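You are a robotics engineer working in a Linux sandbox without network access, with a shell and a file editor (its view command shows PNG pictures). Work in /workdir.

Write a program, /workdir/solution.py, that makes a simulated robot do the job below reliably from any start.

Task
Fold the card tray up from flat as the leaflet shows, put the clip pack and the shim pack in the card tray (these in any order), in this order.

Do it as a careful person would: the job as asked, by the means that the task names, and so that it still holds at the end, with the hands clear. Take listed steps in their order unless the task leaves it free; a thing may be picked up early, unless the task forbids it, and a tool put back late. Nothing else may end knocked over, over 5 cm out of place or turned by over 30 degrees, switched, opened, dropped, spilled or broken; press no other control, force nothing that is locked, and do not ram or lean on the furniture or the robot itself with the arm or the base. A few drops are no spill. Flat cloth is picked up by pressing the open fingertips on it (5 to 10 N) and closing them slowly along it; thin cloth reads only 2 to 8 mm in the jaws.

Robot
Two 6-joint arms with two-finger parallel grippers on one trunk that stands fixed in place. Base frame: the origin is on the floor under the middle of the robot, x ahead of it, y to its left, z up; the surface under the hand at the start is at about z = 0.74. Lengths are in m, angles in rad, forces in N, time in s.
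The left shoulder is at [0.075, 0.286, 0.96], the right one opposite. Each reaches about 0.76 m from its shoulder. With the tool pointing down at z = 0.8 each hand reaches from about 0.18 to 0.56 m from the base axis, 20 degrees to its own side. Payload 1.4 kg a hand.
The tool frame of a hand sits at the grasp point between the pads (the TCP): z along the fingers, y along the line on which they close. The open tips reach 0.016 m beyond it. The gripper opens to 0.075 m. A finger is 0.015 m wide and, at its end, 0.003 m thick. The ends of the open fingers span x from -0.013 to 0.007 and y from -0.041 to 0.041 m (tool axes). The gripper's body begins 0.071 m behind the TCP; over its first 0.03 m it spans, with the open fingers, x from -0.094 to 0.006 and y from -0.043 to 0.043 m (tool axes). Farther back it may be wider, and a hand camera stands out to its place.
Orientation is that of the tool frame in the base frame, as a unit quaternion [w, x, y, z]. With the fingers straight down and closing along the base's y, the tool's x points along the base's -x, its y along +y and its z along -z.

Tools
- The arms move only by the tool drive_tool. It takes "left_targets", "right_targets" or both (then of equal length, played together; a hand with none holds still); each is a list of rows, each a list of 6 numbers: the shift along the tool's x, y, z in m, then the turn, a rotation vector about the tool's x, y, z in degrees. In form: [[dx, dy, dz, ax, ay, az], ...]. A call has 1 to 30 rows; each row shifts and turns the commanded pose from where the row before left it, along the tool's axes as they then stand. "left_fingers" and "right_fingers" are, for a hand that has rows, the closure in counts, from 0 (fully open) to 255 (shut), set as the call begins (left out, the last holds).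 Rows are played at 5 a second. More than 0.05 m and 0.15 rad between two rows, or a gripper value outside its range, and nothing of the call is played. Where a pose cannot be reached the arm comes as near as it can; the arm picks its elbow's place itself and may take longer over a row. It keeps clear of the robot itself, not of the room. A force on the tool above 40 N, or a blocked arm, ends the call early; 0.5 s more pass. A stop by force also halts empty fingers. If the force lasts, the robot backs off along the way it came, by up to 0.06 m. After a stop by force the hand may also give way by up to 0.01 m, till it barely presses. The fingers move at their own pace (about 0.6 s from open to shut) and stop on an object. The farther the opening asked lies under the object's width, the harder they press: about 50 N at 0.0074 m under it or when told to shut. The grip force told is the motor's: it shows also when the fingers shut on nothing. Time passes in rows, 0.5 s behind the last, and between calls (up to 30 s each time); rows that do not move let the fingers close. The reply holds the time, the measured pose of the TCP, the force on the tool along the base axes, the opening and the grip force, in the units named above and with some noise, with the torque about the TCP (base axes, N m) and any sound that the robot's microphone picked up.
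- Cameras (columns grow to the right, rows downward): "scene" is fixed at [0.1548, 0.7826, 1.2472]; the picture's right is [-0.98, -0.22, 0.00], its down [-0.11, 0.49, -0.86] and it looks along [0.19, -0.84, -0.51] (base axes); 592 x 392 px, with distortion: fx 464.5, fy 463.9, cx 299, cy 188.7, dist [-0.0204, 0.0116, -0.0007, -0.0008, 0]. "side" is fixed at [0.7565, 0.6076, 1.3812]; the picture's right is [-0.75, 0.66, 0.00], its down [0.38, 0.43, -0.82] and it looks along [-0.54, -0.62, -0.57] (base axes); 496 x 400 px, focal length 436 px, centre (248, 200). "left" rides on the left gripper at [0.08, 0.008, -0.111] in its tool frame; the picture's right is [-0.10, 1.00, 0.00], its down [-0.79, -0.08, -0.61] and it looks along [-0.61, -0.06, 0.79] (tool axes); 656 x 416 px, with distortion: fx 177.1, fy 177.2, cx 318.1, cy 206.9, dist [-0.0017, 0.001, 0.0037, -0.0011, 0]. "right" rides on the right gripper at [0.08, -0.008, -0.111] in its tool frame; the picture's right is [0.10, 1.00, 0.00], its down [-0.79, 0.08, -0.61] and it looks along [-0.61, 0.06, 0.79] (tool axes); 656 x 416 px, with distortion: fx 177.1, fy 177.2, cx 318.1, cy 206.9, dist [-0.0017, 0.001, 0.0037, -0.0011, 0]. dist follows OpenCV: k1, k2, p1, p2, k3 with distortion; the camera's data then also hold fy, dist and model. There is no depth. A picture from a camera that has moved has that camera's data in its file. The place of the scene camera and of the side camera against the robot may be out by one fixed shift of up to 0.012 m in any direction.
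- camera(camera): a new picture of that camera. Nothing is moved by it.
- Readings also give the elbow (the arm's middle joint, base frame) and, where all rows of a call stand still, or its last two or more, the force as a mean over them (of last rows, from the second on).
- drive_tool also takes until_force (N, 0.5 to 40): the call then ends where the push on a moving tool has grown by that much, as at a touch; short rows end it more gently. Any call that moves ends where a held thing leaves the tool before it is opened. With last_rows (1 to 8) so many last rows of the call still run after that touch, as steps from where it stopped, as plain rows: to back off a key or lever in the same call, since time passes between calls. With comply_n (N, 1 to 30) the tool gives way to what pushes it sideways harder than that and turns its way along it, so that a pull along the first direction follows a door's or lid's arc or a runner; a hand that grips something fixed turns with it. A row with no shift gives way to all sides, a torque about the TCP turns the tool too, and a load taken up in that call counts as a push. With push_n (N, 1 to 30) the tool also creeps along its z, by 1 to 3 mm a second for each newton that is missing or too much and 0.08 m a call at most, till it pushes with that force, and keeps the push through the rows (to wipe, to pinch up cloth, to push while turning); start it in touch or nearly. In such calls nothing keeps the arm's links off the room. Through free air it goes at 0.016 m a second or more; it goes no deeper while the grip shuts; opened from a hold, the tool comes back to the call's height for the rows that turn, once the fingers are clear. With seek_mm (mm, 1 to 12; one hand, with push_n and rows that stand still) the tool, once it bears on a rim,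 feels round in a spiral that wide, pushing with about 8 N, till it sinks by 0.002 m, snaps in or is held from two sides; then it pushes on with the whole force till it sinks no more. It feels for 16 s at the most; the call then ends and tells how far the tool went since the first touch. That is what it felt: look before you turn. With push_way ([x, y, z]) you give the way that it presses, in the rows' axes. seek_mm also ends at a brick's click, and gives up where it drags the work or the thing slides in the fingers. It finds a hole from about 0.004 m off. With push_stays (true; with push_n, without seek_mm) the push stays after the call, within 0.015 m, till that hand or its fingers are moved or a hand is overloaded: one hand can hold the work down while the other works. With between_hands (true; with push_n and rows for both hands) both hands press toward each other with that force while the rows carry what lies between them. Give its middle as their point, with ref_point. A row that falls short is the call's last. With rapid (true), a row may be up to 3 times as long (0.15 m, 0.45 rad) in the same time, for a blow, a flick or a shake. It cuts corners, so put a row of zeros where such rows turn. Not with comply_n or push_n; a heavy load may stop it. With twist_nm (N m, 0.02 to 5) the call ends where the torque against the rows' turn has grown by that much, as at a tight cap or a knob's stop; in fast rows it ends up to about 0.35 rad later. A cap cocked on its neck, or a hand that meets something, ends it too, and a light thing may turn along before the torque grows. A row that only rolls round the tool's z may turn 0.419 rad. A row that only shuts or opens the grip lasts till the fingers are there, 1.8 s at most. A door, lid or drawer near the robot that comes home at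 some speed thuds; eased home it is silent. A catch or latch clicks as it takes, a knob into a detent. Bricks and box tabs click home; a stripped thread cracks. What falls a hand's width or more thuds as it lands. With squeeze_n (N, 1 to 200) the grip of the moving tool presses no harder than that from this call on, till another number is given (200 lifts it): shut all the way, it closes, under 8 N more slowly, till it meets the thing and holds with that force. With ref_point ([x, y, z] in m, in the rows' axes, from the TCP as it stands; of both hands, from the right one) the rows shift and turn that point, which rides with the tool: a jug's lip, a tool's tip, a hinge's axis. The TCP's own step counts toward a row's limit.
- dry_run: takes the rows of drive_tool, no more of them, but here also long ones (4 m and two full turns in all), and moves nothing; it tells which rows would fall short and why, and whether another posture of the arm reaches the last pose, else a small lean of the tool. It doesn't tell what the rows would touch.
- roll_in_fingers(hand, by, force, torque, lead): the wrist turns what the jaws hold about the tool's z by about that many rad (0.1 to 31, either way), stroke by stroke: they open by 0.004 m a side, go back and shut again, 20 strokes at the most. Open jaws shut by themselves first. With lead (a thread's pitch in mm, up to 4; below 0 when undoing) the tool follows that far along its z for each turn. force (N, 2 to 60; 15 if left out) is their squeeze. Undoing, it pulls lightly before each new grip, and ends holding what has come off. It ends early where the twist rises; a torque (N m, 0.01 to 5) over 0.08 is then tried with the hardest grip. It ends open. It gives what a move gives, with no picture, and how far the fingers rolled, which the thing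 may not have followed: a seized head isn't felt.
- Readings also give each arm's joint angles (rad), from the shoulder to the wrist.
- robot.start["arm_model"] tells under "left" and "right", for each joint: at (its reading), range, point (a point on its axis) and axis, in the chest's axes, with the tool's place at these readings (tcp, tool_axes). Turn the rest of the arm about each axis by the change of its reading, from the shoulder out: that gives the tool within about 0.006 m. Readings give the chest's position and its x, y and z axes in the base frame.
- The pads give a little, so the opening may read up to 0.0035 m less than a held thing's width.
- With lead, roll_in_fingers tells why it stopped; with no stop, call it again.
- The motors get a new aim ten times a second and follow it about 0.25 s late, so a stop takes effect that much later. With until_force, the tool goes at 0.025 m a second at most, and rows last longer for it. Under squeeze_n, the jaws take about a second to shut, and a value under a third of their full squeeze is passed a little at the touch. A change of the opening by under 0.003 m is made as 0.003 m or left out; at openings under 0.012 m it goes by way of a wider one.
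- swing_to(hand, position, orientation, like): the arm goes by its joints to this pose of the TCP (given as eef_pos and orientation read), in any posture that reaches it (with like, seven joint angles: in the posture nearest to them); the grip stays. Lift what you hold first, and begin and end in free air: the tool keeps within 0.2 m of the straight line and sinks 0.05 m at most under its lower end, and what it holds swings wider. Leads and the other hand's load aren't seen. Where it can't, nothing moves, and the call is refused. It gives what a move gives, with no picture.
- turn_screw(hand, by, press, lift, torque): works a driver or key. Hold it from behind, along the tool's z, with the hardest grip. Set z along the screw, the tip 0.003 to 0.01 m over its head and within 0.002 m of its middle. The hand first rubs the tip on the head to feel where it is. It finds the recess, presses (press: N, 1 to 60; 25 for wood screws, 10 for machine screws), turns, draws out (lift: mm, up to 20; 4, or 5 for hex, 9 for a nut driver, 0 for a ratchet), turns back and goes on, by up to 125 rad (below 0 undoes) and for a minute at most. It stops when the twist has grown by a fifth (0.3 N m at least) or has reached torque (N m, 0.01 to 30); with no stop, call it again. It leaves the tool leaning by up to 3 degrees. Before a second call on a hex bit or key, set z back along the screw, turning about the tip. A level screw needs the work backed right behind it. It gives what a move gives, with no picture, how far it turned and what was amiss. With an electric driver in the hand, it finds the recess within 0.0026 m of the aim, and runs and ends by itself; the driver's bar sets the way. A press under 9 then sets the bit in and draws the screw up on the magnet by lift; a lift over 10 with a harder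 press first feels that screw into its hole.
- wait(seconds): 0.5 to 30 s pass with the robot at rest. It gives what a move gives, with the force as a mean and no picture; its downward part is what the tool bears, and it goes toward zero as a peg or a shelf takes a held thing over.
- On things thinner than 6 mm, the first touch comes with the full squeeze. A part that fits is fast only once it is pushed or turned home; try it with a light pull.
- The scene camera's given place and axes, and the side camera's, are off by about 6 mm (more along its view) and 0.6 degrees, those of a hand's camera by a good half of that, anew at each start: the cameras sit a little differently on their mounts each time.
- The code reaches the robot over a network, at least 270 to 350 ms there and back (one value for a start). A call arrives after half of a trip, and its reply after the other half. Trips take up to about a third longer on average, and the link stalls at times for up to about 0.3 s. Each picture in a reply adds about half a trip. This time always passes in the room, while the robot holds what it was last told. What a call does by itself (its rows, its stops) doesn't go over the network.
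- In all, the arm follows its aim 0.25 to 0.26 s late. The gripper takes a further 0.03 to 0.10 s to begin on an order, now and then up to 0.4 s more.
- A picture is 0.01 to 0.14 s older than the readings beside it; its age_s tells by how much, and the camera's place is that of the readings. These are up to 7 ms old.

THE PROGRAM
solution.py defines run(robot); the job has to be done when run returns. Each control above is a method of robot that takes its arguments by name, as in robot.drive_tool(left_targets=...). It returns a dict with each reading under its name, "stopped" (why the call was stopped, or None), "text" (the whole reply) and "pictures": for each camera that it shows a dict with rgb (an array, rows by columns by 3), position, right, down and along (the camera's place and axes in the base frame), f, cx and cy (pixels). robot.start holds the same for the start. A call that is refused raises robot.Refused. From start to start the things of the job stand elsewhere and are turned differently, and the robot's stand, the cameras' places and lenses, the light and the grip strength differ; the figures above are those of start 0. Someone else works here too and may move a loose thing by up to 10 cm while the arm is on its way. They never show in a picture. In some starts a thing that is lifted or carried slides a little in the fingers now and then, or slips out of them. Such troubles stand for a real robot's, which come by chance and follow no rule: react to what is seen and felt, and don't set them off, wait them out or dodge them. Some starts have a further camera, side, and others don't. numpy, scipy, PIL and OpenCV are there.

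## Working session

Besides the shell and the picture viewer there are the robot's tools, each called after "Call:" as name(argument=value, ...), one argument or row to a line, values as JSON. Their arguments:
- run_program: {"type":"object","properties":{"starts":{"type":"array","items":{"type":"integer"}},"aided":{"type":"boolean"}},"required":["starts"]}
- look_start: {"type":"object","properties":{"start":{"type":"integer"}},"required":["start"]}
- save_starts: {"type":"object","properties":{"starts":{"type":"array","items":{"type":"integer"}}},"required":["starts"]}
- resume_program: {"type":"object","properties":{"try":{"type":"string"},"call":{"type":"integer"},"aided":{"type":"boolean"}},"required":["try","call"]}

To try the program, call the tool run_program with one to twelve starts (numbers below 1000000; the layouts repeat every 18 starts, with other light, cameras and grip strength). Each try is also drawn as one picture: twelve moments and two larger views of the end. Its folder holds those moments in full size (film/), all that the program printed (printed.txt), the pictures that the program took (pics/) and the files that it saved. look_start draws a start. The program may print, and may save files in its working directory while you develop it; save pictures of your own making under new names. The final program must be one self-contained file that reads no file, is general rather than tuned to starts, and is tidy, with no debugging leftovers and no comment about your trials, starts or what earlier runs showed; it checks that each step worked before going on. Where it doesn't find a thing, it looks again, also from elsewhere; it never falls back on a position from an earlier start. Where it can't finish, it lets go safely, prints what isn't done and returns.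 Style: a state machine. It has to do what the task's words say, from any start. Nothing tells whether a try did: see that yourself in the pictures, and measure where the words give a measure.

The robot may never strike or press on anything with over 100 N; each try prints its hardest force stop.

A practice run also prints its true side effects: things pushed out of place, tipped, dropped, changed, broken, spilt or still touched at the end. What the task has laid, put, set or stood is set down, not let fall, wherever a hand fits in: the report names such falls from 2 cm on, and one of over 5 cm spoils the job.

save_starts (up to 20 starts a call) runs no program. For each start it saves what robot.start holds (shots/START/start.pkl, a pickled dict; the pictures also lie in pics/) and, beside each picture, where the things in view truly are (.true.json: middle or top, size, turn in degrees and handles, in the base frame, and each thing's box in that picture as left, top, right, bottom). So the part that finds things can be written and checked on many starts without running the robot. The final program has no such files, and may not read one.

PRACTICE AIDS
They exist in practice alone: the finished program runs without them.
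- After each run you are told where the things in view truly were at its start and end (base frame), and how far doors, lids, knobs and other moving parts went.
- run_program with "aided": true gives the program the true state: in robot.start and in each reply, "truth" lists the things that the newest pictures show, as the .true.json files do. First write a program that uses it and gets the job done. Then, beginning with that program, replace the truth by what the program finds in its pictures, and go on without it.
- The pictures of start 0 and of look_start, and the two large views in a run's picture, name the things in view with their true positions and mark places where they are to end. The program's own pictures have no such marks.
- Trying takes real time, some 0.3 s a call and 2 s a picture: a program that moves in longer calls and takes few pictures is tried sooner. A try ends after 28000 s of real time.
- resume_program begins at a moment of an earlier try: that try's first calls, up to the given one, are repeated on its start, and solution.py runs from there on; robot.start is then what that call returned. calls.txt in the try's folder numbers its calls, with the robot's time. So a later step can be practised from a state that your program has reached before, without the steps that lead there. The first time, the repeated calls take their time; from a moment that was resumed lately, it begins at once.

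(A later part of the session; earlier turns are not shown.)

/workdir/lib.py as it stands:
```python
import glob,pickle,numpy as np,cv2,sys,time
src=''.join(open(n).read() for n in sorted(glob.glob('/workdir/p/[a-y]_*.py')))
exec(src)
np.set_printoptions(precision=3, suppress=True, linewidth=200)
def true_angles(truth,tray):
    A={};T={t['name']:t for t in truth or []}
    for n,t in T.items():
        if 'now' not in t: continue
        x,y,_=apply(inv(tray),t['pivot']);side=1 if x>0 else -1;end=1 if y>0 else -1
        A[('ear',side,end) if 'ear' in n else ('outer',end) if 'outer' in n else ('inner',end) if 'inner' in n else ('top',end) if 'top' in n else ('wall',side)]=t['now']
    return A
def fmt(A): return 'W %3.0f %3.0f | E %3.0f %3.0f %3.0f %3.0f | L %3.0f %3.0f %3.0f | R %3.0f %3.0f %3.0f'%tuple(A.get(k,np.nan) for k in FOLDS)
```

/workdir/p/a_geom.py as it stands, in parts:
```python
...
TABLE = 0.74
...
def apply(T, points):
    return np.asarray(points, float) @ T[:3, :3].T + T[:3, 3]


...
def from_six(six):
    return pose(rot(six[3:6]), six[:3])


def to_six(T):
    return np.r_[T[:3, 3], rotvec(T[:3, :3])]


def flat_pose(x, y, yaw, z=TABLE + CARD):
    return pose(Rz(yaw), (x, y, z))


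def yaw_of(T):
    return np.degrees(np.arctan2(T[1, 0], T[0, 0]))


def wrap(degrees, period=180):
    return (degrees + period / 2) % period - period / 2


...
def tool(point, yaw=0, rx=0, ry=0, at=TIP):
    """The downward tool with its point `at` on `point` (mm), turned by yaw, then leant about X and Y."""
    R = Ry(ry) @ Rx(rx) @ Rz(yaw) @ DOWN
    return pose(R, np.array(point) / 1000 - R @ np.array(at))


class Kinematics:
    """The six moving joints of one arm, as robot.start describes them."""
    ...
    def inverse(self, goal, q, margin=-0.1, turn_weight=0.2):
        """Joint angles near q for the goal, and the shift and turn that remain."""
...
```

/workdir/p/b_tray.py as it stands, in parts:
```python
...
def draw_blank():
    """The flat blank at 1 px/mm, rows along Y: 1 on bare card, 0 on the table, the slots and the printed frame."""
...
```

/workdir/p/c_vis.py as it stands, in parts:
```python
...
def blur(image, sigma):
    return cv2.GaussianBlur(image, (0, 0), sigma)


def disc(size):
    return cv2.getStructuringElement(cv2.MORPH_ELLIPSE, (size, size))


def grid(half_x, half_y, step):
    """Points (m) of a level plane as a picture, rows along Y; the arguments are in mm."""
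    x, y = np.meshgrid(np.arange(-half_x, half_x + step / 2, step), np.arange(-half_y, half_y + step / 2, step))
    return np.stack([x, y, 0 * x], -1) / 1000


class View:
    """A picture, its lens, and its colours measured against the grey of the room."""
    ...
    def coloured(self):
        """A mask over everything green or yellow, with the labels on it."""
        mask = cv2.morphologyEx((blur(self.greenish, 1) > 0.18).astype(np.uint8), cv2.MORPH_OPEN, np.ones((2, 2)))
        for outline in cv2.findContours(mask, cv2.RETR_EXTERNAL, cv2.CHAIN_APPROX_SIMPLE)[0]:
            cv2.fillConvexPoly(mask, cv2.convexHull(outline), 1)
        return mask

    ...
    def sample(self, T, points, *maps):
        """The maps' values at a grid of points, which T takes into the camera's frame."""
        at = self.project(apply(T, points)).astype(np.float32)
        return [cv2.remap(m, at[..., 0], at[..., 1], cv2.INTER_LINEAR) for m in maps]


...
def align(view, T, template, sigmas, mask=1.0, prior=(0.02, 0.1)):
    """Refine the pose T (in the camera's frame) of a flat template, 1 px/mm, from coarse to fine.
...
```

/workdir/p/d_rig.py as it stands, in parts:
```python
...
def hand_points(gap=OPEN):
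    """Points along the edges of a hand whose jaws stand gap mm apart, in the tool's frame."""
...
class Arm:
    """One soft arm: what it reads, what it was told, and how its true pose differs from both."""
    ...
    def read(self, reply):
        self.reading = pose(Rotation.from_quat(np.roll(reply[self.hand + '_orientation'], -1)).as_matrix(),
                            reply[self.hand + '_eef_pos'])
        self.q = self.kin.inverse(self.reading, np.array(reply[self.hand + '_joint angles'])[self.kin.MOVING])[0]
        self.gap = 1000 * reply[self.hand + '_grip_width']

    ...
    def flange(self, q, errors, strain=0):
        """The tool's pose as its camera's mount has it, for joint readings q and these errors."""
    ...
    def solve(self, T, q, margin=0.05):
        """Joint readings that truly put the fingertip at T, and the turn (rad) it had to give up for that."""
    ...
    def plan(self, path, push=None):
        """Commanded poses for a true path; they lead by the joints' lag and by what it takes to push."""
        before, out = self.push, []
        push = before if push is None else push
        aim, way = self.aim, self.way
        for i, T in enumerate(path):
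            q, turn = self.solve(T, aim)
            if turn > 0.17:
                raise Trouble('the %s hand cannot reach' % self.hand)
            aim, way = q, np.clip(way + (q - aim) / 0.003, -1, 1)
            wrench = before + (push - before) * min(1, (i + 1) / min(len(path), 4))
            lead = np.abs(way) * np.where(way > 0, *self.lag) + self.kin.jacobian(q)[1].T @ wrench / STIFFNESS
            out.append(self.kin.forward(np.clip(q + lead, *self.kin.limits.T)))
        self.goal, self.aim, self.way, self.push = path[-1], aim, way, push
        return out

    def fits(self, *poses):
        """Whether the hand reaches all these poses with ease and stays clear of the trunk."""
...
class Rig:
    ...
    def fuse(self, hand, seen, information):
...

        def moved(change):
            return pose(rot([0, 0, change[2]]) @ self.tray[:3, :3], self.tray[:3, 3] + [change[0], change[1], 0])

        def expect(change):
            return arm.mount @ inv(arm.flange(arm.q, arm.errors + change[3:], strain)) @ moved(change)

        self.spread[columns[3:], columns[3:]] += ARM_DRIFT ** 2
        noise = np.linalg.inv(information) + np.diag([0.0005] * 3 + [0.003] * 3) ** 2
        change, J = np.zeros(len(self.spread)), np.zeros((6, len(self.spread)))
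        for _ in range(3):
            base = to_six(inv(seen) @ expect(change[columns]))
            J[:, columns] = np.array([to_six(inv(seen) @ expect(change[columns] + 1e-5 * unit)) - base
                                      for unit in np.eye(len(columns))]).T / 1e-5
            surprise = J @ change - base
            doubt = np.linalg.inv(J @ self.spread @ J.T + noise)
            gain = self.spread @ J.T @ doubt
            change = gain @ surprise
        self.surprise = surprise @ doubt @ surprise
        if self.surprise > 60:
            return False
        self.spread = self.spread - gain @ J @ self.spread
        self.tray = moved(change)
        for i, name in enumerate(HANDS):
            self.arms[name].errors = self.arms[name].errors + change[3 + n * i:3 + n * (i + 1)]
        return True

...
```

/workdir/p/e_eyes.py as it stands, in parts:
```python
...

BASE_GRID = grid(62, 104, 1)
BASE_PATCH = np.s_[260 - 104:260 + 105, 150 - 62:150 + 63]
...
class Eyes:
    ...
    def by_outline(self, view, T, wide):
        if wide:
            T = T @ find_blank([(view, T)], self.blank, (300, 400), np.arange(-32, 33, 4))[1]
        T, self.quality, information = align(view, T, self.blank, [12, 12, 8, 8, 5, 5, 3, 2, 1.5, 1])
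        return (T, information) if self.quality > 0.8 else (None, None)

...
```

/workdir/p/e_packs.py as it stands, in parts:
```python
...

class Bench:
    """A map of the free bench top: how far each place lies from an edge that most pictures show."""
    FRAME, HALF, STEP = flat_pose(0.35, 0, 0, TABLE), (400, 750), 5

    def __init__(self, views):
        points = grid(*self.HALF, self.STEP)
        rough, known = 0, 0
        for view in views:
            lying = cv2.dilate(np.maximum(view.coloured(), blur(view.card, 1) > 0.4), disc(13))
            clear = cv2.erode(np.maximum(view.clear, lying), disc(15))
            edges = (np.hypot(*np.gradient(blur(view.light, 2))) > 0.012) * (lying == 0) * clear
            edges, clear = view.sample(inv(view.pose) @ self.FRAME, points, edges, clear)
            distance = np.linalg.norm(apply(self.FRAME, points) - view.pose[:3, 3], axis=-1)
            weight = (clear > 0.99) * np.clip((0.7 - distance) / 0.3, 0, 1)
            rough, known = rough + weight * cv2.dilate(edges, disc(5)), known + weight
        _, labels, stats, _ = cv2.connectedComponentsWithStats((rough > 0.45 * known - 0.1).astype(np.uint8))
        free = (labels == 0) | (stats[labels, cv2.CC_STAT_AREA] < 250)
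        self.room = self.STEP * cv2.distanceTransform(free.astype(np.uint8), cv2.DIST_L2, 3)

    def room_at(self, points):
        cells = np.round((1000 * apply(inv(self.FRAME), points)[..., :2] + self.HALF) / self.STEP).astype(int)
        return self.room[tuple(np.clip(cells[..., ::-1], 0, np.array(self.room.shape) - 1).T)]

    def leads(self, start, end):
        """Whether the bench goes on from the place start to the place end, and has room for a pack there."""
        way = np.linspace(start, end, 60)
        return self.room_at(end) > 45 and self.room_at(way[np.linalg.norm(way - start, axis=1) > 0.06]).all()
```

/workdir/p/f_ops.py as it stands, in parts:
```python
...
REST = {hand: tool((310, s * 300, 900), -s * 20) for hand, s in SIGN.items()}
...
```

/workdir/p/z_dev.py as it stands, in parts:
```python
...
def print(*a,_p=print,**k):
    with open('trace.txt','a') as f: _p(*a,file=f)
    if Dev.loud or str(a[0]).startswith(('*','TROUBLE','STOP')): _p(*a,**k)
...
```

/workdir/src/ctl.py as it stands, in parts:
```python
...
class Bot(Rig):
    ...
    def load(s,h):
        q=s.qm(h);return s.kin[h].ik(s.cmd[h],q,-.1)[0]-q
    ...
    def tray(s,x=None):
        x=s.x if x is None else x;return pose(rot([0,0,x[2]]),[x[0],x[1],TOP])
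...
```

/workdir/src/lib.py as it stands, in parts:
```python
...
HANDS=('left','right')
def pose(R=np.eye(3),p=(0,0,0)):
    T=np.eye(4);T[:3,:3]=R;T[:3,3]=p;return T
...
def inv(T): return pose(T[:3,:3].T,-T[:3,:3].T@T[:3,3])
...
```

View /workdir/v/a.png

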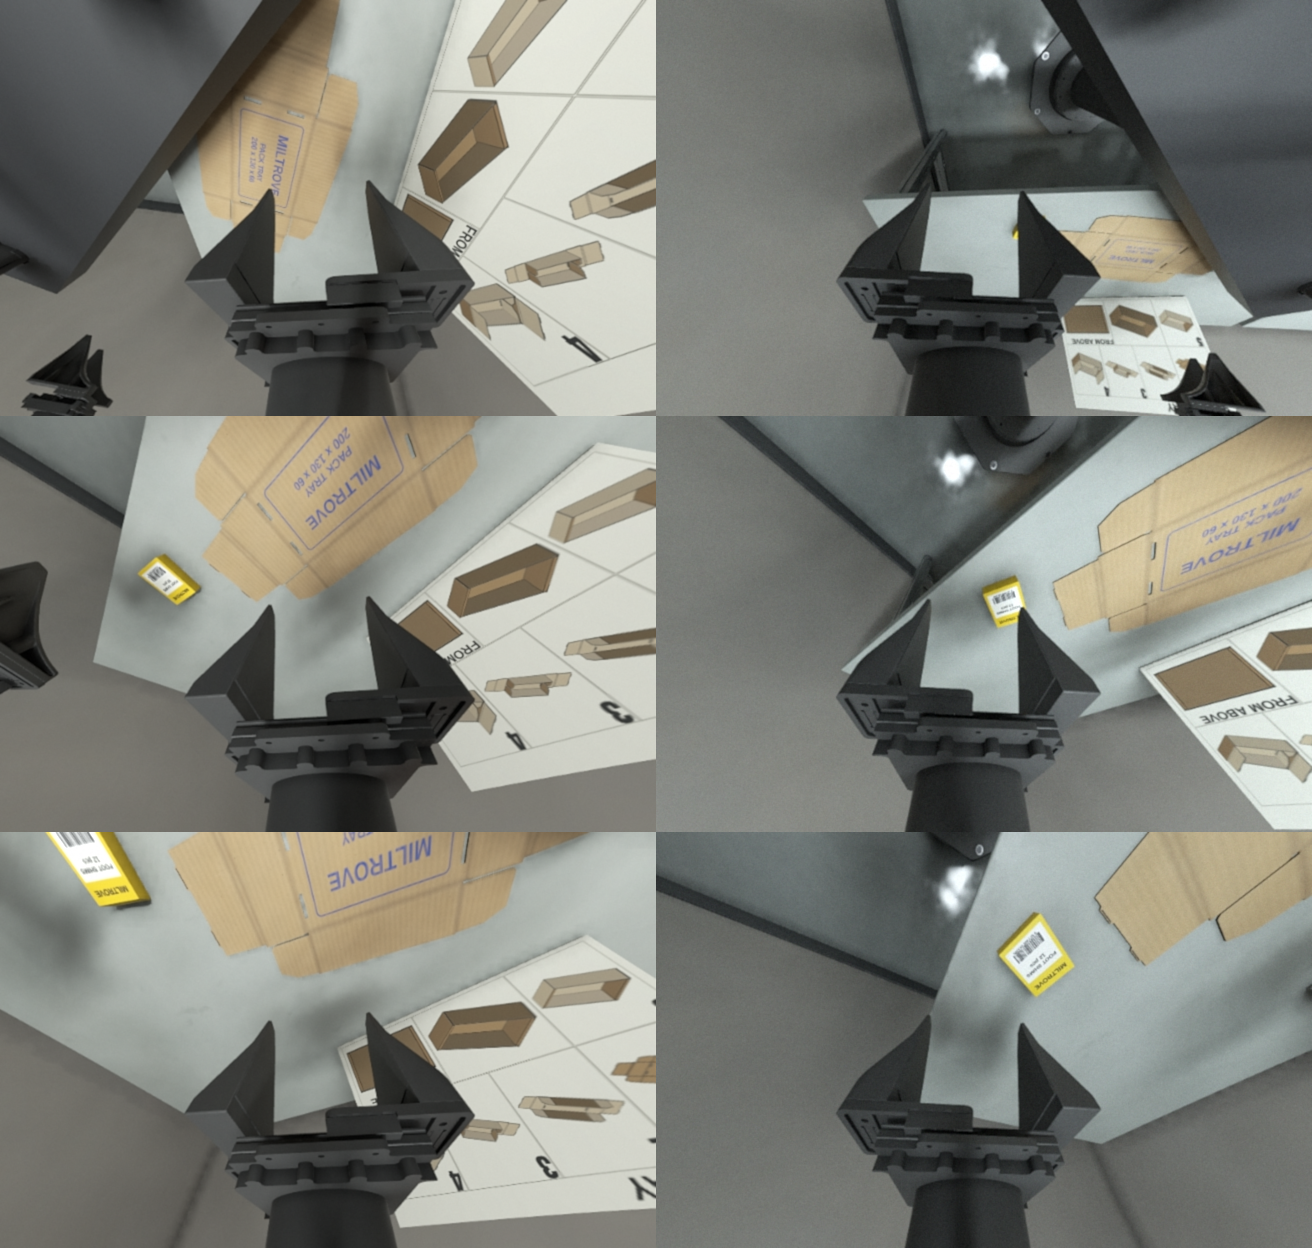

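```bash
cd /workdir && cat runs/07[12]*/trace.txt runs/068*/trace.txt 2>/dev/null | grep '^look' | awk '{s=0; for(i=1;i<=NF;i++) if($i ~ /^s[0-9]+$/) s=substr($i,2); b=(s+0<5)?"<5":(s+0<10)?"<10":(s+0<15)?"<15":(s+0<25)?"<25":">25"; c[b" "$4]++} END{for(k in c) print k,c[k]}' | sort; grep -E '^look.* s(1[5-9]|[2-9][0-9]|[0-9]{3}) ' runs/07[12]*/trace.txt | cut -c1-150; grep FAILED runs/07[12]*/trace.txt | cut -c1-130 | head -30
```

```text
<10 FAILED 2
<10 ok 114
<15 FAILED 1
<15 ok 30
<25 ok 24
<5 FAILED 16
<5 ok 1119
>25 FAILED 1
>25 ok 23
runs/071_start2/trace.txt:look r 63 ok q0.85 s17 tip (-0 6 2) tray(428 59 3) off(-12 3 0)
runs/071_start2/trace.txt:look r 65 ok q0.83 s22 tip (1 -2 -0) tray(428 59 3) off(-14 2 0)
runs/071_start8/trace.txt:look r 12 ok q0.97 s54 tip (-2 -6 26) tray(414 68 -27) off(-27 -12 -1)
runs/071_start8/trace.txt:look r 32 ok q0.96 s15 tip (-3 -2 -2) tray(416 67 -7) off(-23 -5 -0)
runs/071_start8/trace.txt:look r 59 ok q0.95 s31 tip (-5 -6 -5) tray(419 66 -2) off(-19 -0 -0)
runs/071_start8/trace.txt:look r 61 ok q0.96 s15 tip (1 -1 1) tray(419 66 -2) off(-19 -1 -0)
runs/071_start8/trace.txt:look r 63 ok q0.92 s53 tip (-3 7 2) tray(419 66 -2) off(-17 -9 -1)
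runs/071_start8/trace.txt:look r 69 ok q0.95 s15 tip (-1 -5 -0) tray(419 66 -2) off(-16 -3 -0)
runs/071_start8/trace.txt:look r 71 ok q0.97 s19 tip (-3 1 0) tray(419 66 -2) off(-15 -1 0)
runs/072_start1/trace.txt:look r 5 ok q0.95 a1.00 s17 tip (4 -22 -2) tray(532 108 17) off(-25 5 -3)
runs/072_start1/trace.txt:look l 10 ok q0.96 a1.00 s52 tip (-16 -13 -1) tray(532 108 17) off(-23 -3 -0)
runs/072_start1/trace.txt:look r 11 ok q0.96 a1.00 s21 tip (-6 0 4) tray(532 108 17) off(-27 -9 1)
runs/072_start1/trace.txt:look r 15 ok q0.97 a1.00 s40 tip (-15 14 9) tray(532 108 17) off(-1 -25 3)
runs/072_start1/trace.txt:look l 18 ok q0.96 a1.00 s52 tip (15 -22 0) tray(532 108 17) off(-18 -3 2)
runs/072_start1/trace.txt:look r 19 ok q0.98 a1.00 s21 tip (-4 1 1) tray(532 108 17) off(-19 1 2)
runs/072_start1/trace.txt:look r 31 ok q0.97 a1.00 s28 tip (-7 6 -1) tray(443 55 0) off(-16 5 1)
runs/072_start1/trace.txt:look l 50 ok q0.95 a1.00 s17 tip (-6 -5 3) tray(433 54 -1) off(-11 4 -0)
runs/072_start1/trace.txt:look r 61 ok q0.95 a1.00 s36 tip (3 6 5) tray(433 54 -1) off(-10 3 -0)
runs/072_start1/trace.txt:look r 63 ok q0.92 a1.00 s16 tip (0 -0 -1) tray(433 54 -1) off(-11 3 0)
runs/072_start1/trace.txt:look r 67 ok q0.97 a1.00 s16 tip (-1 -2 -1) tray(433 54 -1) off(-11 4 0)
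runs/072_start1/trace.txt:look l 588 ok q0.93 a0.66 s47 tip (-3 -67 -0) tray(423 120 -3) off(-9 -0 0)
runs/072_start1/trace.txt:look l 711 ok q0.94 a0.70 s40 tip (-5 -62 -0) tray(423 137 -8) off(-10 -1 1)
runs/072_start13/trace.txt:look l 14 ok q0.96 a1.00 s37 tip (-14 5 -11) tray(505 31 -20) off(-0 -6 -2)
runs/072_start5/trace.txt:look r 5 ok q0.86 a1.00 s56 tip (-49 -4 70) tray(266 202 36) off(-20 31 1)
runs/072_start5/trace.txt:look r 8 FAILED q0.96 a1.00 s153 tip (0 0 0) tray(266 202 36) off(-16 16 -0)
runs/072_start5/trace.txt:look r 11 ok q0.99 a1.00 s54 tip (8 38 -52) tray(266 202 36) off(2 -20 2)
runs/072_start5/trace.txt:look l 14 ok q0.97 a1.00 s31 tip (2 -39 -3) tray(266 202 36) off(-21 2 2)
runs/072_start5/trace.txt:look r 15 ok q0.89 a1.00 s46 tip (1 17 -1) tray(266 202 36) off(8 -3 5)
runs/072_start5/trace.txt:look l 22 ok q0.96 a1.00 s53 tip (56 -54 5) tray(329 149 19) off(-22 -6 4)
runs/072_start5/trace.txt:look r 23 ok q0.97 a1.00 s40 tip (-23 7 -3) tray(329 149 19) off(-9 4 4)
runs/072_start5/trace.txt:look l 26 ok q0.97 a1.00 s20 tip (4 -5 0) tray(329 149 19) off(-11 6 4)
runs/072_start5/trace.txt:look l 34 ok q0.97 a1.00 s21 tip (32 -48 -3) tray(384 88 6) off(-9 14 3)
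runs/072_start5/trace.txt:look r 35 ok q0.96 a1.00 s26 tip (-1 4 -4) tray(384 88 6) off(-9 8 2)
runs/072_start5/trace.txt:look r 65 ok q0.95 a1.00 s48 tip (7 12 13) tray(394 66 2) off(-12 4 2)
runs/072_start5/trace.txt:look r 67 ok q0.96 a1.00 s19 tip (2 -3 -2) tray(394 66 2) off(-12 7 2)
runs/072_start5/trace.txt:look r 69 ok q0.92 a1.00 s24 tip (-23 13 8) tray(394 66 2) off(14 6 3)
runs/072_start5/trace.txt:look r 71 ok q0.91 a1.00 s54 tip (7 -3 -2) tray(394 66 2) off(3 7 2)
runs/072_start5/trace.txt:look r 87 ok q0.94 a1.00 s41 tip (-8 8 -1) tray(394 66 2) off(-9 15 2)
runs/071_start2/trace.txt:look r 7 FAILED q0.76 s2 tip (4 1 -3) tray(532 65 12) off(-11 -0 -1)
runs/071_start2/trace.txt:look l 77 FAILED q0.74 s9 tip (0 -1 -0) tray(428 59 3) off(-14 2 -0)
runs/071_start2/trace.txt:look r 327 FAILED q0.53 s1 tip (-0 1 0) tray(425 53 6) off(-18 5 -1)
runs/071_start9/trace.txt:look r 327 FAILED q0.58 s0 tip (1 -1 0) tray(396 -31 0) off(-9 -3 -1)
runs/072_start1/trace.txt:look r 604 FAILED q0.00 a0.00 s7 tip (0 0 -0) tray(423 120 -3) off(-11 -0 0)
runs/072_start1/trace.txt:look r 727 FAILED q0.00 a0.00 s4 tip (0 -0 0) tray(423 137 -8) off(-10 -0 1)
runs/072_start1/trace.txt:look r 741 FAILED q0.68 a0.51 s4 tip (0 -0 0) tray(431 163 -9) off(-11 0 1)
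runs/072_start1/trace.txt:look r 769 FAILED q0.00 a0.00 s3 tip (0 -0 0) tray(451 232 -19) off(-11 -0 0)
runs/072_start5/trace.txt:look r 8 FAILED q0.96 a1.00 s153 tip (0 0 0) tray(266 202 36) off(-16 16 -0)
runs/072_start5/trace.txt:look l 631 FAILED q0.66 a0.75 s2 tip (-0 0 0) tray(400 36 2) off(-9 12 3)
runs/072_start5/trace.txt:look l 807 FAILED q0.64 a0.25 s0 tip (0 0 0) tray(409 34 0) off(-7 13 3)
```

```bash
cd /workdir && cat > res1.py <<'P'
from lib import *
# residuals of flat-phase sightings against the run's final calibration
for r in sys.argv[1:]:
    r=glob.glob('runs/'+r)[0]
    d=pickle.load(open(f'{r}/log.pkl','rb'));S=pickle.load(open(f'{r}/states.pkl','rb'))['end']
    arms={}
    for h in HANDS:
        a=Arm.__new__(Arm);a.__dict__.update(S['rig']['arms'][h]['d']);k=Kinematics.__new__(Kinematics);k.__dict__.update(a.kin['d']);a.kin=k;arms[h]=a
    def TT(e):
        t=[t for t in e['truth'] if t['name']=='card tray'];return t and flat_pose(*t[0]['centre'][:2],wrap(t[0]['yaw']+90))
    L=[e for e in d['log'] if e['kind']=='cam' and e.get('seen') is not None and len(TT(e))]
    off=[e['tray']@inv(TT(e)) for e in L[-12:]];off=from_six(np.mean([to_six(o) for o in off],0))
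    print(r)
    for e in L:
        if e['n']>90: break
        a=arms[e['name']];v=View(e['c']);q=a.kin.inverse(v.pose@a.mount,a.kin.zero)[0]
        cam=a.flange(q,a.errors)@inv(a.mount);T=inv(cam)@off@TT(e)
        _,ql,info=align(v,e['seen'],draw_blank(),[1]);res=to_six(inv(e['seen'])@T)
        sg=np.sqrt(np.diag(np.linalg.inv(info)))
        sc=np.r_[[1000]*3,[57.3]*3]
        seen,clear=v.sample(e['seen'],grid(150,260,1),v.card,v.clear)
        print(e['n'],e['name'][0],'d%.2f vis%.2f q%.2f'%(np.linalg.norm(T[:3,3]),(clear>.99).mean(),ql),'res',(res*sc).round(1),'sig',(sg*sc).round(1))
P
python3 res1.py 072_start1 072_start5
```

```text
runs/072_start1
4 l d0.50 vis0.64 q0.92 res [ 2.3  0.1  1.8 -0.1  0.9 -0.1] sig [0.4 0.6 0.7 0.1 0.2 0.1]
5 r d0.65 vis0.31 q0.94 res [-13.5   3.8  11.9   3.7   2.6   4.1] sig [2.3 2.2 1.8 0.3 0.3 0.3]
7 l d0.42 vis0.64 q0.94 res [ 2.8 -1.5  0.7 -0.3  0.4 -0.2] sig [0.2 0.2 0.3 0.1 0.1 0.1]
8 r d0.49 vis0.79 q0.95 res [ 3.3  1.6  0.9 -0.1  0.  -0.4] sig [0.4 0.3 0.4 0.1 0.1 0.1]
10 l d0.35 vis0.90 q0.95 res [ 1.4 -1.8  0.8 -0.3  0.1 -0.6] sig [0.1 0.2 0.2 0.1 0.1 0. ]
11 r d0.45 vis0.74 q0.93 res [ 2.7  4.4 -1.1 -0.5 -0.3 -0.2] sig [0.4 0.3 0.5 0.1 0.1 0.1]
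14 l d0.27 vis0.84 q0.93 res [ 0.4  0.2  1.3  0.  -0.  -0.4] sig [0.1 0.1 0.1 0.  0.1 0. ]
15 r d0.30 vis0.63 q0.95 res [ 1.7 -1.8  1.1 -0.4 -0.  -0.7] sig [0.1 0.1 0.1 0.1 0.1 0. ]
18 l d0.25 vis0.79 q0.93 res [ 1.2  1.6  1.  -0.  -0.1 -0.2] sig [0.1 0.1 0.1 0.  0.1 0. ]
19 r d0.31 vis0.62 q0.95 res [ 2.2 -1.3  1.3 -0.5 -0.3 -0.8] sig [0.1 0.2 0.2 0.1 0.1 0.1]
22 l d0.27 vis0.84 q0.93 res [ 1.   0.9  0.7  0.  -0.  -0.3] sig [0.1 0.1 0.1 0.  0.1 0. ]
23 r d0.31 vis0.75 q0.96 res [ 1.4 -1.9  1.7 -0.3 -0.2 -0.6] sig [0.1 0.1 0.1 0.  0.1 0. ]
30 l d0.27 vis0.88 q0.94 res [ 0.5  1.3 -0.  -0.   0.   0.4] sig [0.1 0.1 0.1 0.  0.1 0. ]
31 r d0.31 vis0.74 q0.96 res [ 0.4 -0.3 -0.1 -0.1  0.1  0.2] sig [0.1 0.1 0.1 0.  0.1 0. ]
34 l d0.27 vis0.83 q0.93 res [ 0.4  1.3  0.6  0.1 -0.1  0.3] sig [0.1 0.1 0.1 0.  0.1 0. ]
35 r d0.27 vis0.88 q0.94 res [ 0.6 -1.2  1.3 -0.3 -0.2  0.1] sig [0.1 0.1 0.1 0.  0.1 0. ]
42 l d0.27 vis0.86 q0.93 res [ 0.5  1.2 -0.2  0.  -0.   0.7] sig [0.1 0.1 0.1 0.  0.1 0. ]
43 r d0.28 vis0.88 q0.94 res [ 0.1 -1.  -0.  -0.3 -0.1  0.4] sig [0.1 0.1 0.1 0.  0.1 0. ]
46 l d0.33 vis0.88 q0.93 res [-0.9 -0.8 -1.1  0.3 -0.3  0.3] sig [0.1 0.2 0.1 0.  0.1 0. ]
48 l d0.26 vis0.60 q0.93 res [ 0.2 -1.2  1.6 -0.1 -0.3  0.7] sig [0.1 0.1 0.1 0.  0.1 0. ]
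50 l d0.29 vis0.74 q0.92 res [-0.5 -0.9 -0.6  0.3  0.1  0.5] sig [0.1 0.1 0.1 0.  0.1 0. ]
52 l d0.23 vis0.46 q0.94 res [ 0.  -0.7  0.8 -0.3  0.2  0.4] sig [0.1 0.1 0.1 0.1 0.1 0.1]
54 l d0.23 vis0.55 q0.94 res [-1.  -0.7  0.2 -0.3  0.1  0.5] sig [0.1 0.1 0.1 0.  0.1 0. ]
56 l d0.19 vis0.72 q0.92 res [ 0.   0.6  0.2 -0.2 -0.   0.5] sig [0.1 0.1 0.1 0.  0.  0. ]
58 l d0.22 vis0.77 q0.93 res [ 0.6  0.1  1.5 -0.3 -0.   0.7] sig [0.1 0.1 0.1 0.  0.1 0. ]
61 r d0.34 vis0.93 q0.93 res [ 0.9 -0.9 -0.8 -0.8 -0.3  0.4] sig [0.1 0.1 0.1 0.  0.1 0. ]
63 r d0.27 vis0.74 q0.88 res [ 1.5  1.   2.  -0.2 -0.3  0.1] sig [0.1 0.1 0.1 0.  0.1 0. ]
65 r d0.29 vis0.76 q0.92 res [ 0.3  1.3  0.2 -0.4 -0.3  0.4] sig [0.1 0.1 0.1 0.  0.1 0. ]
67 r d0.23 vis0.49 q0.94 res [-0.6  0.9  1.6  0.5  0.3  0.9] sig [0.1 0.1 0.1 0.1 0.1 0.1]
69 r d0.24 vis0.62 q0.93 res [0.  0.2 1.1 0.2 0.3 0.5] sig [0.1 0.2 0.1 0.  0.1 0. ]
71 r d0.20 vis0.76 q0.92 res [ 0.  -1.1  0.4 -0.1  0.2  0.5] sig [0.1 0.1 0.1 0.  0.  0. ]
73 r d0.22 vis0.79 q0.93 res [ 0.1  0.6  2.6 -0.1  0.1  0.5] sig [0.1 0.1 0.1 0.  0.1 0. ]
76 l d0.26 vis0.88 q0.95 res [ 0.7  0.9  0.7 -0.1 -0.1  0.6] sig [0.1 0.1 0.1 0.  0.1 0. ]
78 l d0.29 vis0.67 q0.92 res [ 0.3  0.4 -0.5 -0.3  0.5  0.8] sig [0.1 0.1 0.1 0.1 0.1 0. ]
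81 r d0.26 vis0.90 q0.95 res [ 0.8 -0.8  2.  -0.1 -0.1  0.5] sig [0.1 0.1 0.1 0.  0.1 0. ]
83 r d0.29 vis0.66 q0.92 res [ 0.4 -0.9  0.   0.3  0.6  0.2] sig [0.1 0.1 0.1 0.1 0.1 0. ]
86 l d0.26 vis0.57 q0.92 res [ 1.4  1.9  0.4 -0.1  0.1  0.7] sig [0.1 0.1 0.1 0.1 0.1 0.1]
89 l d0.23 vis0.47 q0.93 res [ 0.5  0.9  0.5 -0.3  0.2  0.7] sig [0.1 0.1 0.1 0.1 0.1 0.1]
runs/072_start5
4 l d0.36 vis0.72 q0.91 res [-0.2 -1.   2.3  0.2  0.2  0.2] sig [0.1 0.2 0.3 0.1 0.2 0.1]
5 r d0.67 vis0.79 q0.85 res [-31.1 -40.2  37.5  -1.7   6.   -0.6] sig [1.5 2.1 1.8 0.2 0.2 0.2]
7 l d0.32 vis0.67 q0.94 res [ 0.3 -0.5  0.7 -0.4 -0.4  0.1] sig [0.1 0.2 0.2 0.1 0.2 0. ]
10 l d0.32 vis0.52 q0.95 res [ 0.6  1.5  0.5 -0.1  0.  -0.1] sig [0.1 0.2 0.4 0.1 0.3 0. ]
11 r d0.43 vis0.22 q0.99 res [-4.2  2.   6.1 -0.1  1.3  0.8] sig [1.3 0.7 2.7 0.4 0.6 0.1]
14 l d0.20 vis0.52 q0.95 res [-0.4  1.4 -0.2  0.2  0.  -0. ] sig [0.1 0.1 0.2 0.1 0.1 0. ]
15 r d0.27 vis0.90 q0.85 res [-0.8 -0.7  1.  -0.1 -0.1  0.1] sig [0.1 0.1 0.1 0.  0.1 0. ]
22 l d0.21 vis0.37 q0.97 res [-1.7  5.7  5.1  1.3 -0.1  0.5] sig [0.1 0.3 0.5 0.1 0.2 0.1]
23 r d0.29 vis0.83 q0.92 res [ 0.9 -0.1 -0.8 -0.1 -0.3 -0.7] sig [0.1 0.1 0.1 0.  0.1 0. ]
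26 l d0.25 vis0.71 q0.92 res [-0.6  0.7 -0.8  0.4 -0.1 -0.8] sig [0.1 0.1 0.1 0.  0.1 0. ]
27 r d0.27 vis0.85 q0.92 res [ 0.9 -0.8  0.6 -0.1 -0.3 -0.7] sig [0.1 0.1 0.1 0.  0.1 0. ]
34 l d0.23 vis0.67 q0.92 res [ 1.2  2.5 -1.1  0.3 -0.1  0.2] sig [0.1 0.1 0.1 0.  0.1 0. ]
35 r d0.29 vis0.84 q0.92 res [ 2.3  0.7 -1.4 -0.1 -0.3  0. ] sig [0.1 0.1 0.1 0.  0.1 0. ]
38 l d0.27 vis0.87 q0.93 res [ 2.2  2.3  0.9  0.4 -0.4  0.4] sig [0.1 0.1 0.1 0.  0.1 0. ]
39 r d0.27 vis0.89 q0.93 res [ 1.8  0.1 -0.3 -0.1 -0.3  0. ] sig [0.1 0.1 0.1 0.  0.1 0. ]
46 l d0.26 vis0.87 q0.93 res [ 1.   2.4 -0.6  0.4 -0.3  0.5] sig [0.1 0.1 0.1 0.  0.1 0. ]
47 r d0.28 vis0.89 q0.93 res [ 1.5  0.6 -1.4 -0.1 -0.3  0. ] sig [0.1 0.1 0.1 0.  0.1 0. ]
50 l d0.33 vis0.91 q0.93 res [-1.5  0.5 -1.5  0.7 -0.2  0.2] sig [0.1 0.2 0.1 0.  0.1 0. ]
52 l d0.27 vis0.65 q0.91 res [ 0.5 -1.   1.5 -0.  -0.3  0.3] sig [0.1 0.1 0.1 0.  0.1 0. ]
54 l d0.29 vis0.87 q0.87 res [-0.1 -0.2 -0.2  0.7 -0.2  0.2] sig [0.1 0.1 0.1 0.  0.  0. ]
56 l d0.23 vis0.56 q0.91 res [ 0.4 -1.4  1.8 -0.1  0.1  0.1] sig [0.1 0.1 0.1 0.  0.1 0. ]
58 l d0.24 vis0.62 q0.91 res [ 0.2  0.2  1.1  0.3 -0.3  0.5] sig [0.1 0.1 0.1 0.  0.1 0. ]
60 l d0.20 vis0.77 q0.91 res [ 0.9  1.   0.1  0.2 -0.4  0.4] sig [0.1 0.1 0.1 0.  0.  0. ]
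62 l d0.22 vis0.80 q0.92 res [ 1.4  0.8  1.6  0.1 -0.5  0.4] sig [0.1 0.1 0.1 0.  0.1 0. ]
65 r d0.34 vis0.90 q0.93 res [ 1.3  1.3 -0.6 -0.5  0.1  0.1] sig [0.1 0.2 0.1 0.  0.1 0. ]
67 r d0.28 vis0.71 q0.91 res [ 2.9  3.1  0.   0.  -0.5 -0. ] sig [0.1 0.1 0.1 0.  0.1 0. ]
69 r d0.29 vis0.80 q0.89 res [-0.9  2.4 -0.7 -0.3 -0.3  0.1] sig [0.1 0.1 0.1 0.  0.  0. ]
71 r d0.24 vis0.61 q0.89 res [-0.2 -0.1  1.1  0.4 -0.2  0.2] sig [0.1 0.1 0.1 0.  0.1 0. ]
73 r d0.24 vis0.67 q0.91 res [-0.9  1.   0.2  0.  -0.1  0.1] sig [0.1 0.1 0.1 0.  0.1 0. ]
75 r d0.20 vis0.79 q0.93 res [ 1.4 -0.9 -0.1 -0.2 -0.   0. ] sig [0.1 0.1 0.1 0.  0.  0. ]
77 r d0.23 vis0.81 q0.94 res [ 2.1 -0.3  0.8 -0.1 -0.2 -0.1] sig [0.1 0.1 0.1 0.  0.1 0. ]
80 l d0.25 vis0.88 q0.93 res [ 0.6  1.3  1.1  0.4 -0.5  0.2] sig [0.1 0.1 0.1 0.  0.1 0. ]
82 l d0.27 vis0.76 q0.87 res [0.1 0.4 0.3 0.1 0.  0.5] sig [0.1 0.1 0.1 0.  0.1 0. ]
85 r d0.26 vis0.92 q0.94 res [ 1.8 -0.4  0.1 -0.1 -0.3  0.1] sig [0.1 0.1 0.1 0.  0.1 0. ]
87 r d0.30 vis0.75 q0.89 res [ 0.4 -0.2 -0.   0.  -0.   0. ] sig [0.1 0.1 0.1 0.1 0.1 0. ]
90 l d0.27 vis0.63 q0.91 res [ 2.   1.2  1.8  0.3 -0.   0.4] sig [0.1 0.1 0.1 0.  0.1 0. ]
```

```bash
cd /workdir && python3 - <<'P'
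import re
def sub(f,a,b,n=1):
    s=open('p/'+f).read();assert s.count(a)>=1,(f,a);open('p/'+f,'w').write(s.replace(a,b) if n==0 else s.replace(a,b,n))
# filter
sub('d_rig.py',"noise = np.linalg.inv(information) + np.diag([0.0005] * 3 + [0.003] * 3) ** 2","noise = 6 * np.linalg.inv(information) + np.diag([0.0007] * 3 + [0.0035] * 3) ** 2")
sub('d_rig.py',"if self.surprise > 60:","if self.surprise > 30:")
sub('e_eyes.py',"        return (T, information) if self.quality > 0.8 else (None, None)","        return (T, information) if self.quality > 0.8 and np.linalg.norm(T[:3, 3]) < SIGHT else (None, None)")
sub('e_eyes.py',"BASE_GRID = grid","SIGHT = 0.55\nBASE_GRID = grid")
# force ramp
sub('d_rig.py',"""        aim, way = self.aim, self.way
        for i, T in enumerate(path):""","""        aim, way = self.aim, self.way
        ramp = max(min(len(path), 4), int(np.ceil(np.linalg.norm((push - before)[:3]) / 4.5)))
        for i, T in enumerate(path + path[-1:] * (ramp - len(path))):""")
sub('d_rig.py',"min(1, (i + 1) / min(len(path), 4))","min(1, (i + 1) / ramp)")
s=open('p/e_packs.py').read()
i=s.index('class Bench:')
s=s[:i]+'''class Bench:
    """A map of the bench top: how far each place lies inside the sharp edges that most pictures show round it."""
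    FRAME, HALF, STEP = flat_pose(0.35, 0, 0, TABLE), (400, 750), 5

    def __init__(self, views, tray):
        points = grid(*self.HALF, self.STEP)
        rough, known = 0, 0
        for view in views:
            lying = cv2.dilate(np.maximum(view.coloured(), blur(view.card, 1) > 0.4), disc(13))
            clear = cv2.erode(np.maximum(view.clear, lying), disc(15))
            edges = (np.hypot(*np.gradient(blur(view.light, 1.3) - blur(view.light, 3.5))) > 0.009) * (lying == 0) * clear
            edges, clear = view.sample(inv(view.pose) @ self.FRAME, points, edges, clear)
            distance = np.linalg.norm(apply(self.FRAME, points) - view.pose[:3, 3], axis=-1)
            weight = (clear > 0.99) * np.clip((0.7 - distance) / 0.3, 0, 1)
            rough, known = rough + weight * cv2.dilate(edges, disc(5)), known + weight
        _, labels, stats, _ = cv2.connectedComponentsWithStats((rough > 0.45 * known - 0.1).astype(np.uint8))
        free = ((labels == 0) | (stats[labels, cv2.CC_STAT_AREA] < 250)).astype(np.uint8)
        labels = cv2.connectedComponents(cv2.erode(free, disc(11)))[1]
        under = labels[self.cells(apply(tray, grid(120, 220, 20)))]
        top = cv2.dilate((labels == np.bincount(under[under > 0], minlength=2).argmax()).astype(np.uint8), disc(11))
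        self.room = self.STEP * np.subtract(*(cv2.distanceTransform(part, cv2.DIST_L2, 3) for part in (top, 1 - top)))

    def cells(self, points):
        cells = np.clip(1000 * apply(inv(self.FRAME), points)[..., :2] + self.HALF, 0, 2 * np.array(self.HALF))
        return tuple(np.moveaxis(np.round(cells / self.STEP).astype(int), -1, 0)[::-1])

    def room_at(self, points):
        """The distance (mm) of points from the bench top's edge, below 0 for those beyond it."""
        return self.room[self.cells(points)]

    def leads(self, start, end):
        """Whether a pack can slide from the place start to the place end."""
        way = np.linspace(start, end, 60)
        return self.room_at(end) > 45 and self.room_at(way).min() >= min(30, self.room_at(start) - 5)


'''
open('p/e_packs.py','w').write(s)
P
cat > tb1.py <<'P'
from lib import *
ims=[]
ROOM=np.array([(x,s*y,0) for s in (1,-1) for x,y in ((0,265),(0,350),(0,440),(140,90),(-140,90))])/1000
for r in sys.argv[1:]:
    r=glob.glob('runs/'+r)[0]
    d=pickle.load(open(f'{r}/log.pkl','rb'));V=[]
    for e in [e for e in d['log'] if e['kind']=='cam' and e['name'] in HANDS][:6]:
        v=View(e['c'])
        if e.get('seen') is not None and np.linalg.norm(e['seen'][:3,3])<.55 and not (r.endswith('2_start5') and e['name']=='right'): v.pose=e['tray']@inv(e['after']);tray=e['tray']
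        V.append(v)
    B=Bench(V,tray);P=grid(*B.HALF,B.STEP);acc=0;w=1e-6
    for v in V:
        im,c=v.sample(inv(v.pose)@B.FRAME,P,v.lens['rgb'][...,::-1].astype(np.float32),v.clear);c=(c/np.linalg.norm(apply(B.FRAME,P)-v.pose[:3,3],axis=-1)**4)[...,None];acc=acc+im*c;w=w+c
    im=(acc/w).astype(np.uint8);im[B.room<=0,2]=255;im[B.room>45,0]//=2
    x,y,_=tray[:3,3]
    W=min((flat_pose(np.clip(x-.07,.39,.41),np.clip(y,-.02,.06),a) for a in (0,7,-7,14,-14)),key=lambda W:np.maximum(0,10-B.room_at(apply(W,ROOM))).sum()+4*abs(yaw_of(W)))
    print(r,[int(np.maximum(0,10-B.room_at(apply(flat_pose(*W[:2,3],a),ROOM))).sum()) for a in (-14,-7,0,7,14)],yaw_of(W))
    im[B.cells(apply(W,ROOM))]=0
    im=cv2.resize(np.ascontiguousarray(im.transpose(1,0,2)[::-1,::-1]),None,fx=1.4,fy=1.4);cv2.putText(im,r[5:],(3,15),0,.5,(0,0,0),1);ims.append(im)
ims+=[ims[0]*0]*(-len(ims)%3)
cv2.imwrite('v/a.png',np.vstack([np.hstack(ims[i:i+3]) for i in range(0,len(ims),3)]))
P
python3 tb1.py 061_start1 061_start5 068_start0 068_start13 071_start2 071_start8 071_start9 071_start10 072_start1 072_start3 072_start5 072_start13
```

```text
runs/061_start1 [201, 164, 168, 168, 228] 0.0
runs/061_start5 [525, 401, 270, 151, 70] 13.999999999999998
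runs/068_start0 [15, 0, 0, 0, 21] 0.0
runs/068_start13 [245, 135, 129, 131, 186] 0.0
runs/071_start2 [286, 182, 177, 180, 290] 0.0
runs/071_start8 [33, 24, 89, 89, 89] -7.0
runs/071_start9 [20, 5, 3, 17, 28] 0.0
runs/071_start10 [14, 0, 0, 0, 0] 0.0
runs/072_start1 [120, 101, 98, 96, 163] 0.0
runs/072_start3 [0, 0, 0, 0, 0] 0.0
runs/072_start5 [634, 493, 352, 208, 93] 13.999999999999998
runs/072_start13 [202, 138, 136, 170, 250] 0.0
```

View /workdir/v/a.png

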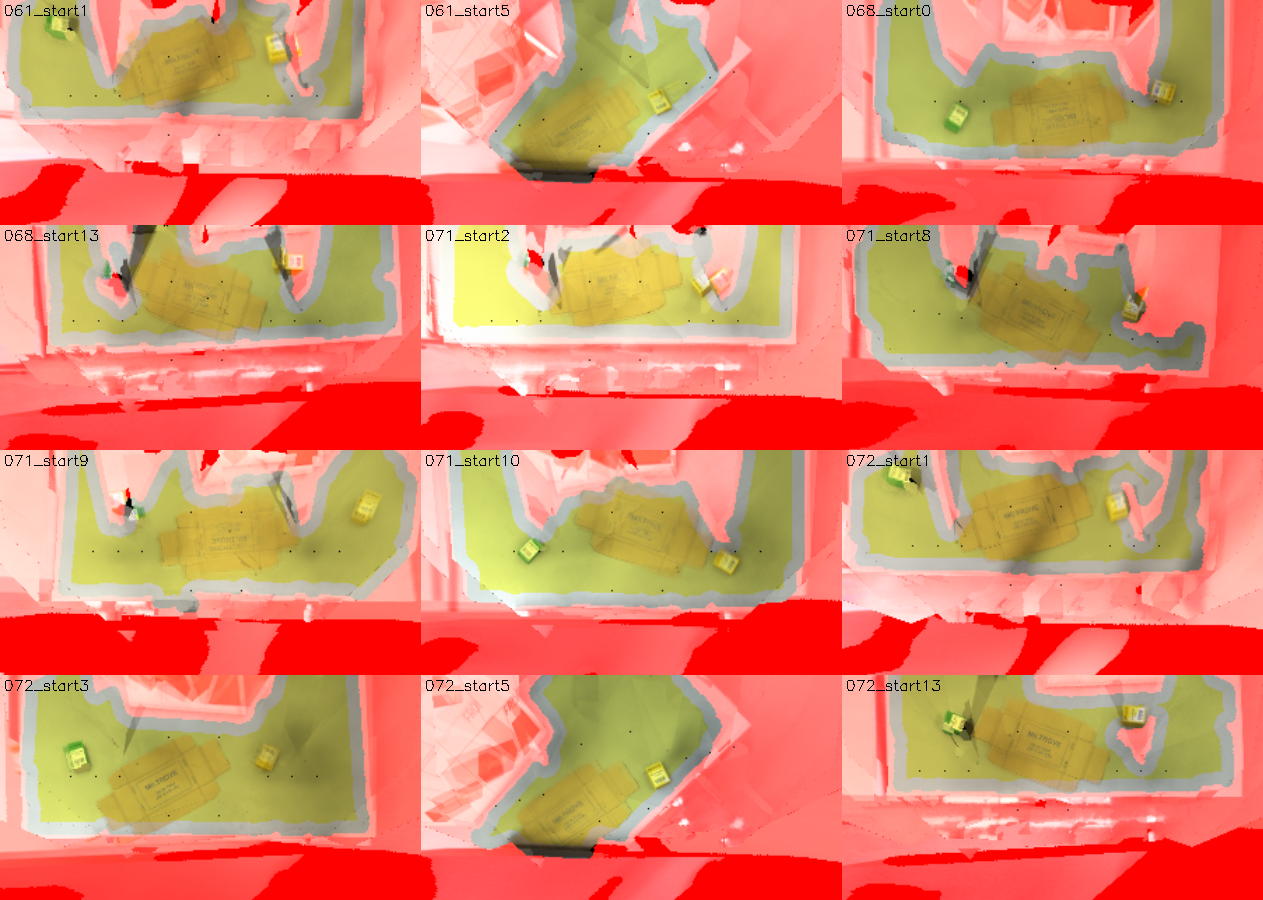

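```bash
cd /workdir && cat > cov.py <<'P'
from lib import *
st=pickle.load(open('shots/0/start.pkl','rb'));a=Arm('left',st)
d=pickle.load(open('runs/072_start3/log.pkl','rb'))['log'];Vs=[View(e['c']) for e in d if e['kind']=='cam' and e['name']=='left'][:8]
v=Vs[0];m=(np.mean([u.clear for u in Vs],0)>.3).astype(np.float32);m=cv2.erode(m,disc(19));m[:8]=m[-8:]=0;m[:,:8]=m[:,-8:]=0
P=apply(flat_pose(.46,0,0,TABLE),grid(240,640,10))
a.aim=a.solve(REST['left'],a.q)[0]
def cov(p):
    T=tool(p[:3],-p[3],0,p[4]);cam=T@inv(a.mount)
    c=v.sample(inv(cam),P,m)[0]*(apply(inv(cam),P)[...,2]>.02);w=(c>.99)*np.clip((.7-np.linalg.norm(P-cam[:3,3],axis=-1))/.3,0,1)
    return w+w[::-1]
C=[p for p in itertools.product((280,330,380,430),(170,250,330,410),(925,),(-50,-25,0,25,50,75),(0,-20)) if .635*p[0]+.773*p[1]<520]
def ok(p):
    T=tool(p[:3],-p[3],0,p[4]);return a.fits(T) and apply(T,hand_points())[:,1].min()>.06
C=[p for p in C if ok(p)];W={p:cov(p) for p in C};print(len(C))
sc=lambda S:(1-np.exp(-sum(W[p] for p in S)/.6)).mean()
old=[(300,330,935,35,0),(330,170,935,0,0),(400,200,920,-25,0)]
for p in old: W[p]=cov(p)
print('old',sc(old));ims=[sum(W[p] for p in old)]
for n in (3,4):
    S=old+[C[0]]*(n-3)
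    for it in range(3):
        for i in range(n): S[i]=max(C,key=lambda p:sc(S[:i]+[p]+S[i+1:]))
    print(S,sc(S));ims.append(sum(W[p] for p in S))
p=max(C,key=lambda p:sc(old+[p]));print(p,sc(old+[p]));ims.append(sum(W[p] for p in old+[p]))
cv2.imwrite('v/a.png',cv2.resize(np.vstack([np.pad(np.clip(i.T[::-1,::-1]*100,0,255),1,constant_values=255) for i in ims]).astype(np.uint8),None,fx=3,fy=3))
P
python3 cov.py
```

```text
136
old 0.9548685020926406
[(430, 250, 925, -25, 0), (380, 330, 925, 0, 0), (330, 250, 925, 0, 0)] 0.9734442209031959
[(380, 330, 925, -50, -20), (380, 330, 925, 25, 0), (330, 330, 925, 0, 0), (430, 250, 925, -25, 0)] 0.9908265908376647
(380, 330, 925, -50, -20) 0.9845927108946435
```

View /workdir/v/a.png

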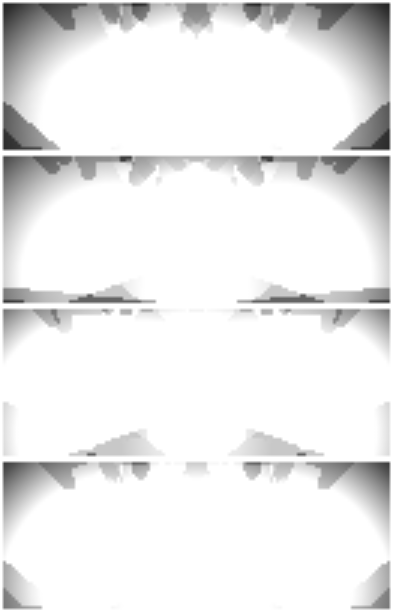

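```bash
cd /workdir && cat > e1.py <<'P'
from lib import *
d=pickle.load(open('runs/071_start10/log.pkl','rb'))['log'];ims=[]
for e in [e for e in d if e['kind']=='cam' and e['name'] in HANDS][:6]:
    view=View(e['c'])
    lying = cv2.dilate(np.maximum(view.coloured(), blur(view.card, 1) > 0.4), disc(13))
    clear = cv2.erode(np.maximum(view.clear, lying), disc(15))
    edges = (np.hypot(*np.gradient(blur(view.light, 1.3) - blur(view.light, 3.5))) > 0.009) * (lying == 0) * clear
    im=e['c']['rgb'][...,::-1].copy();im[clear<1,0]=200;im[edges>0]=(0,0,255);ims.append(im)
cv2.imwrite('v/a.png',cv2.resize(np.vstack([np.hstack(ims[i:i+2]) for i in (0,2,4)]),None,fx=.8,fy=.8))
P
python3 e1.py
```

```text
(no output)
```

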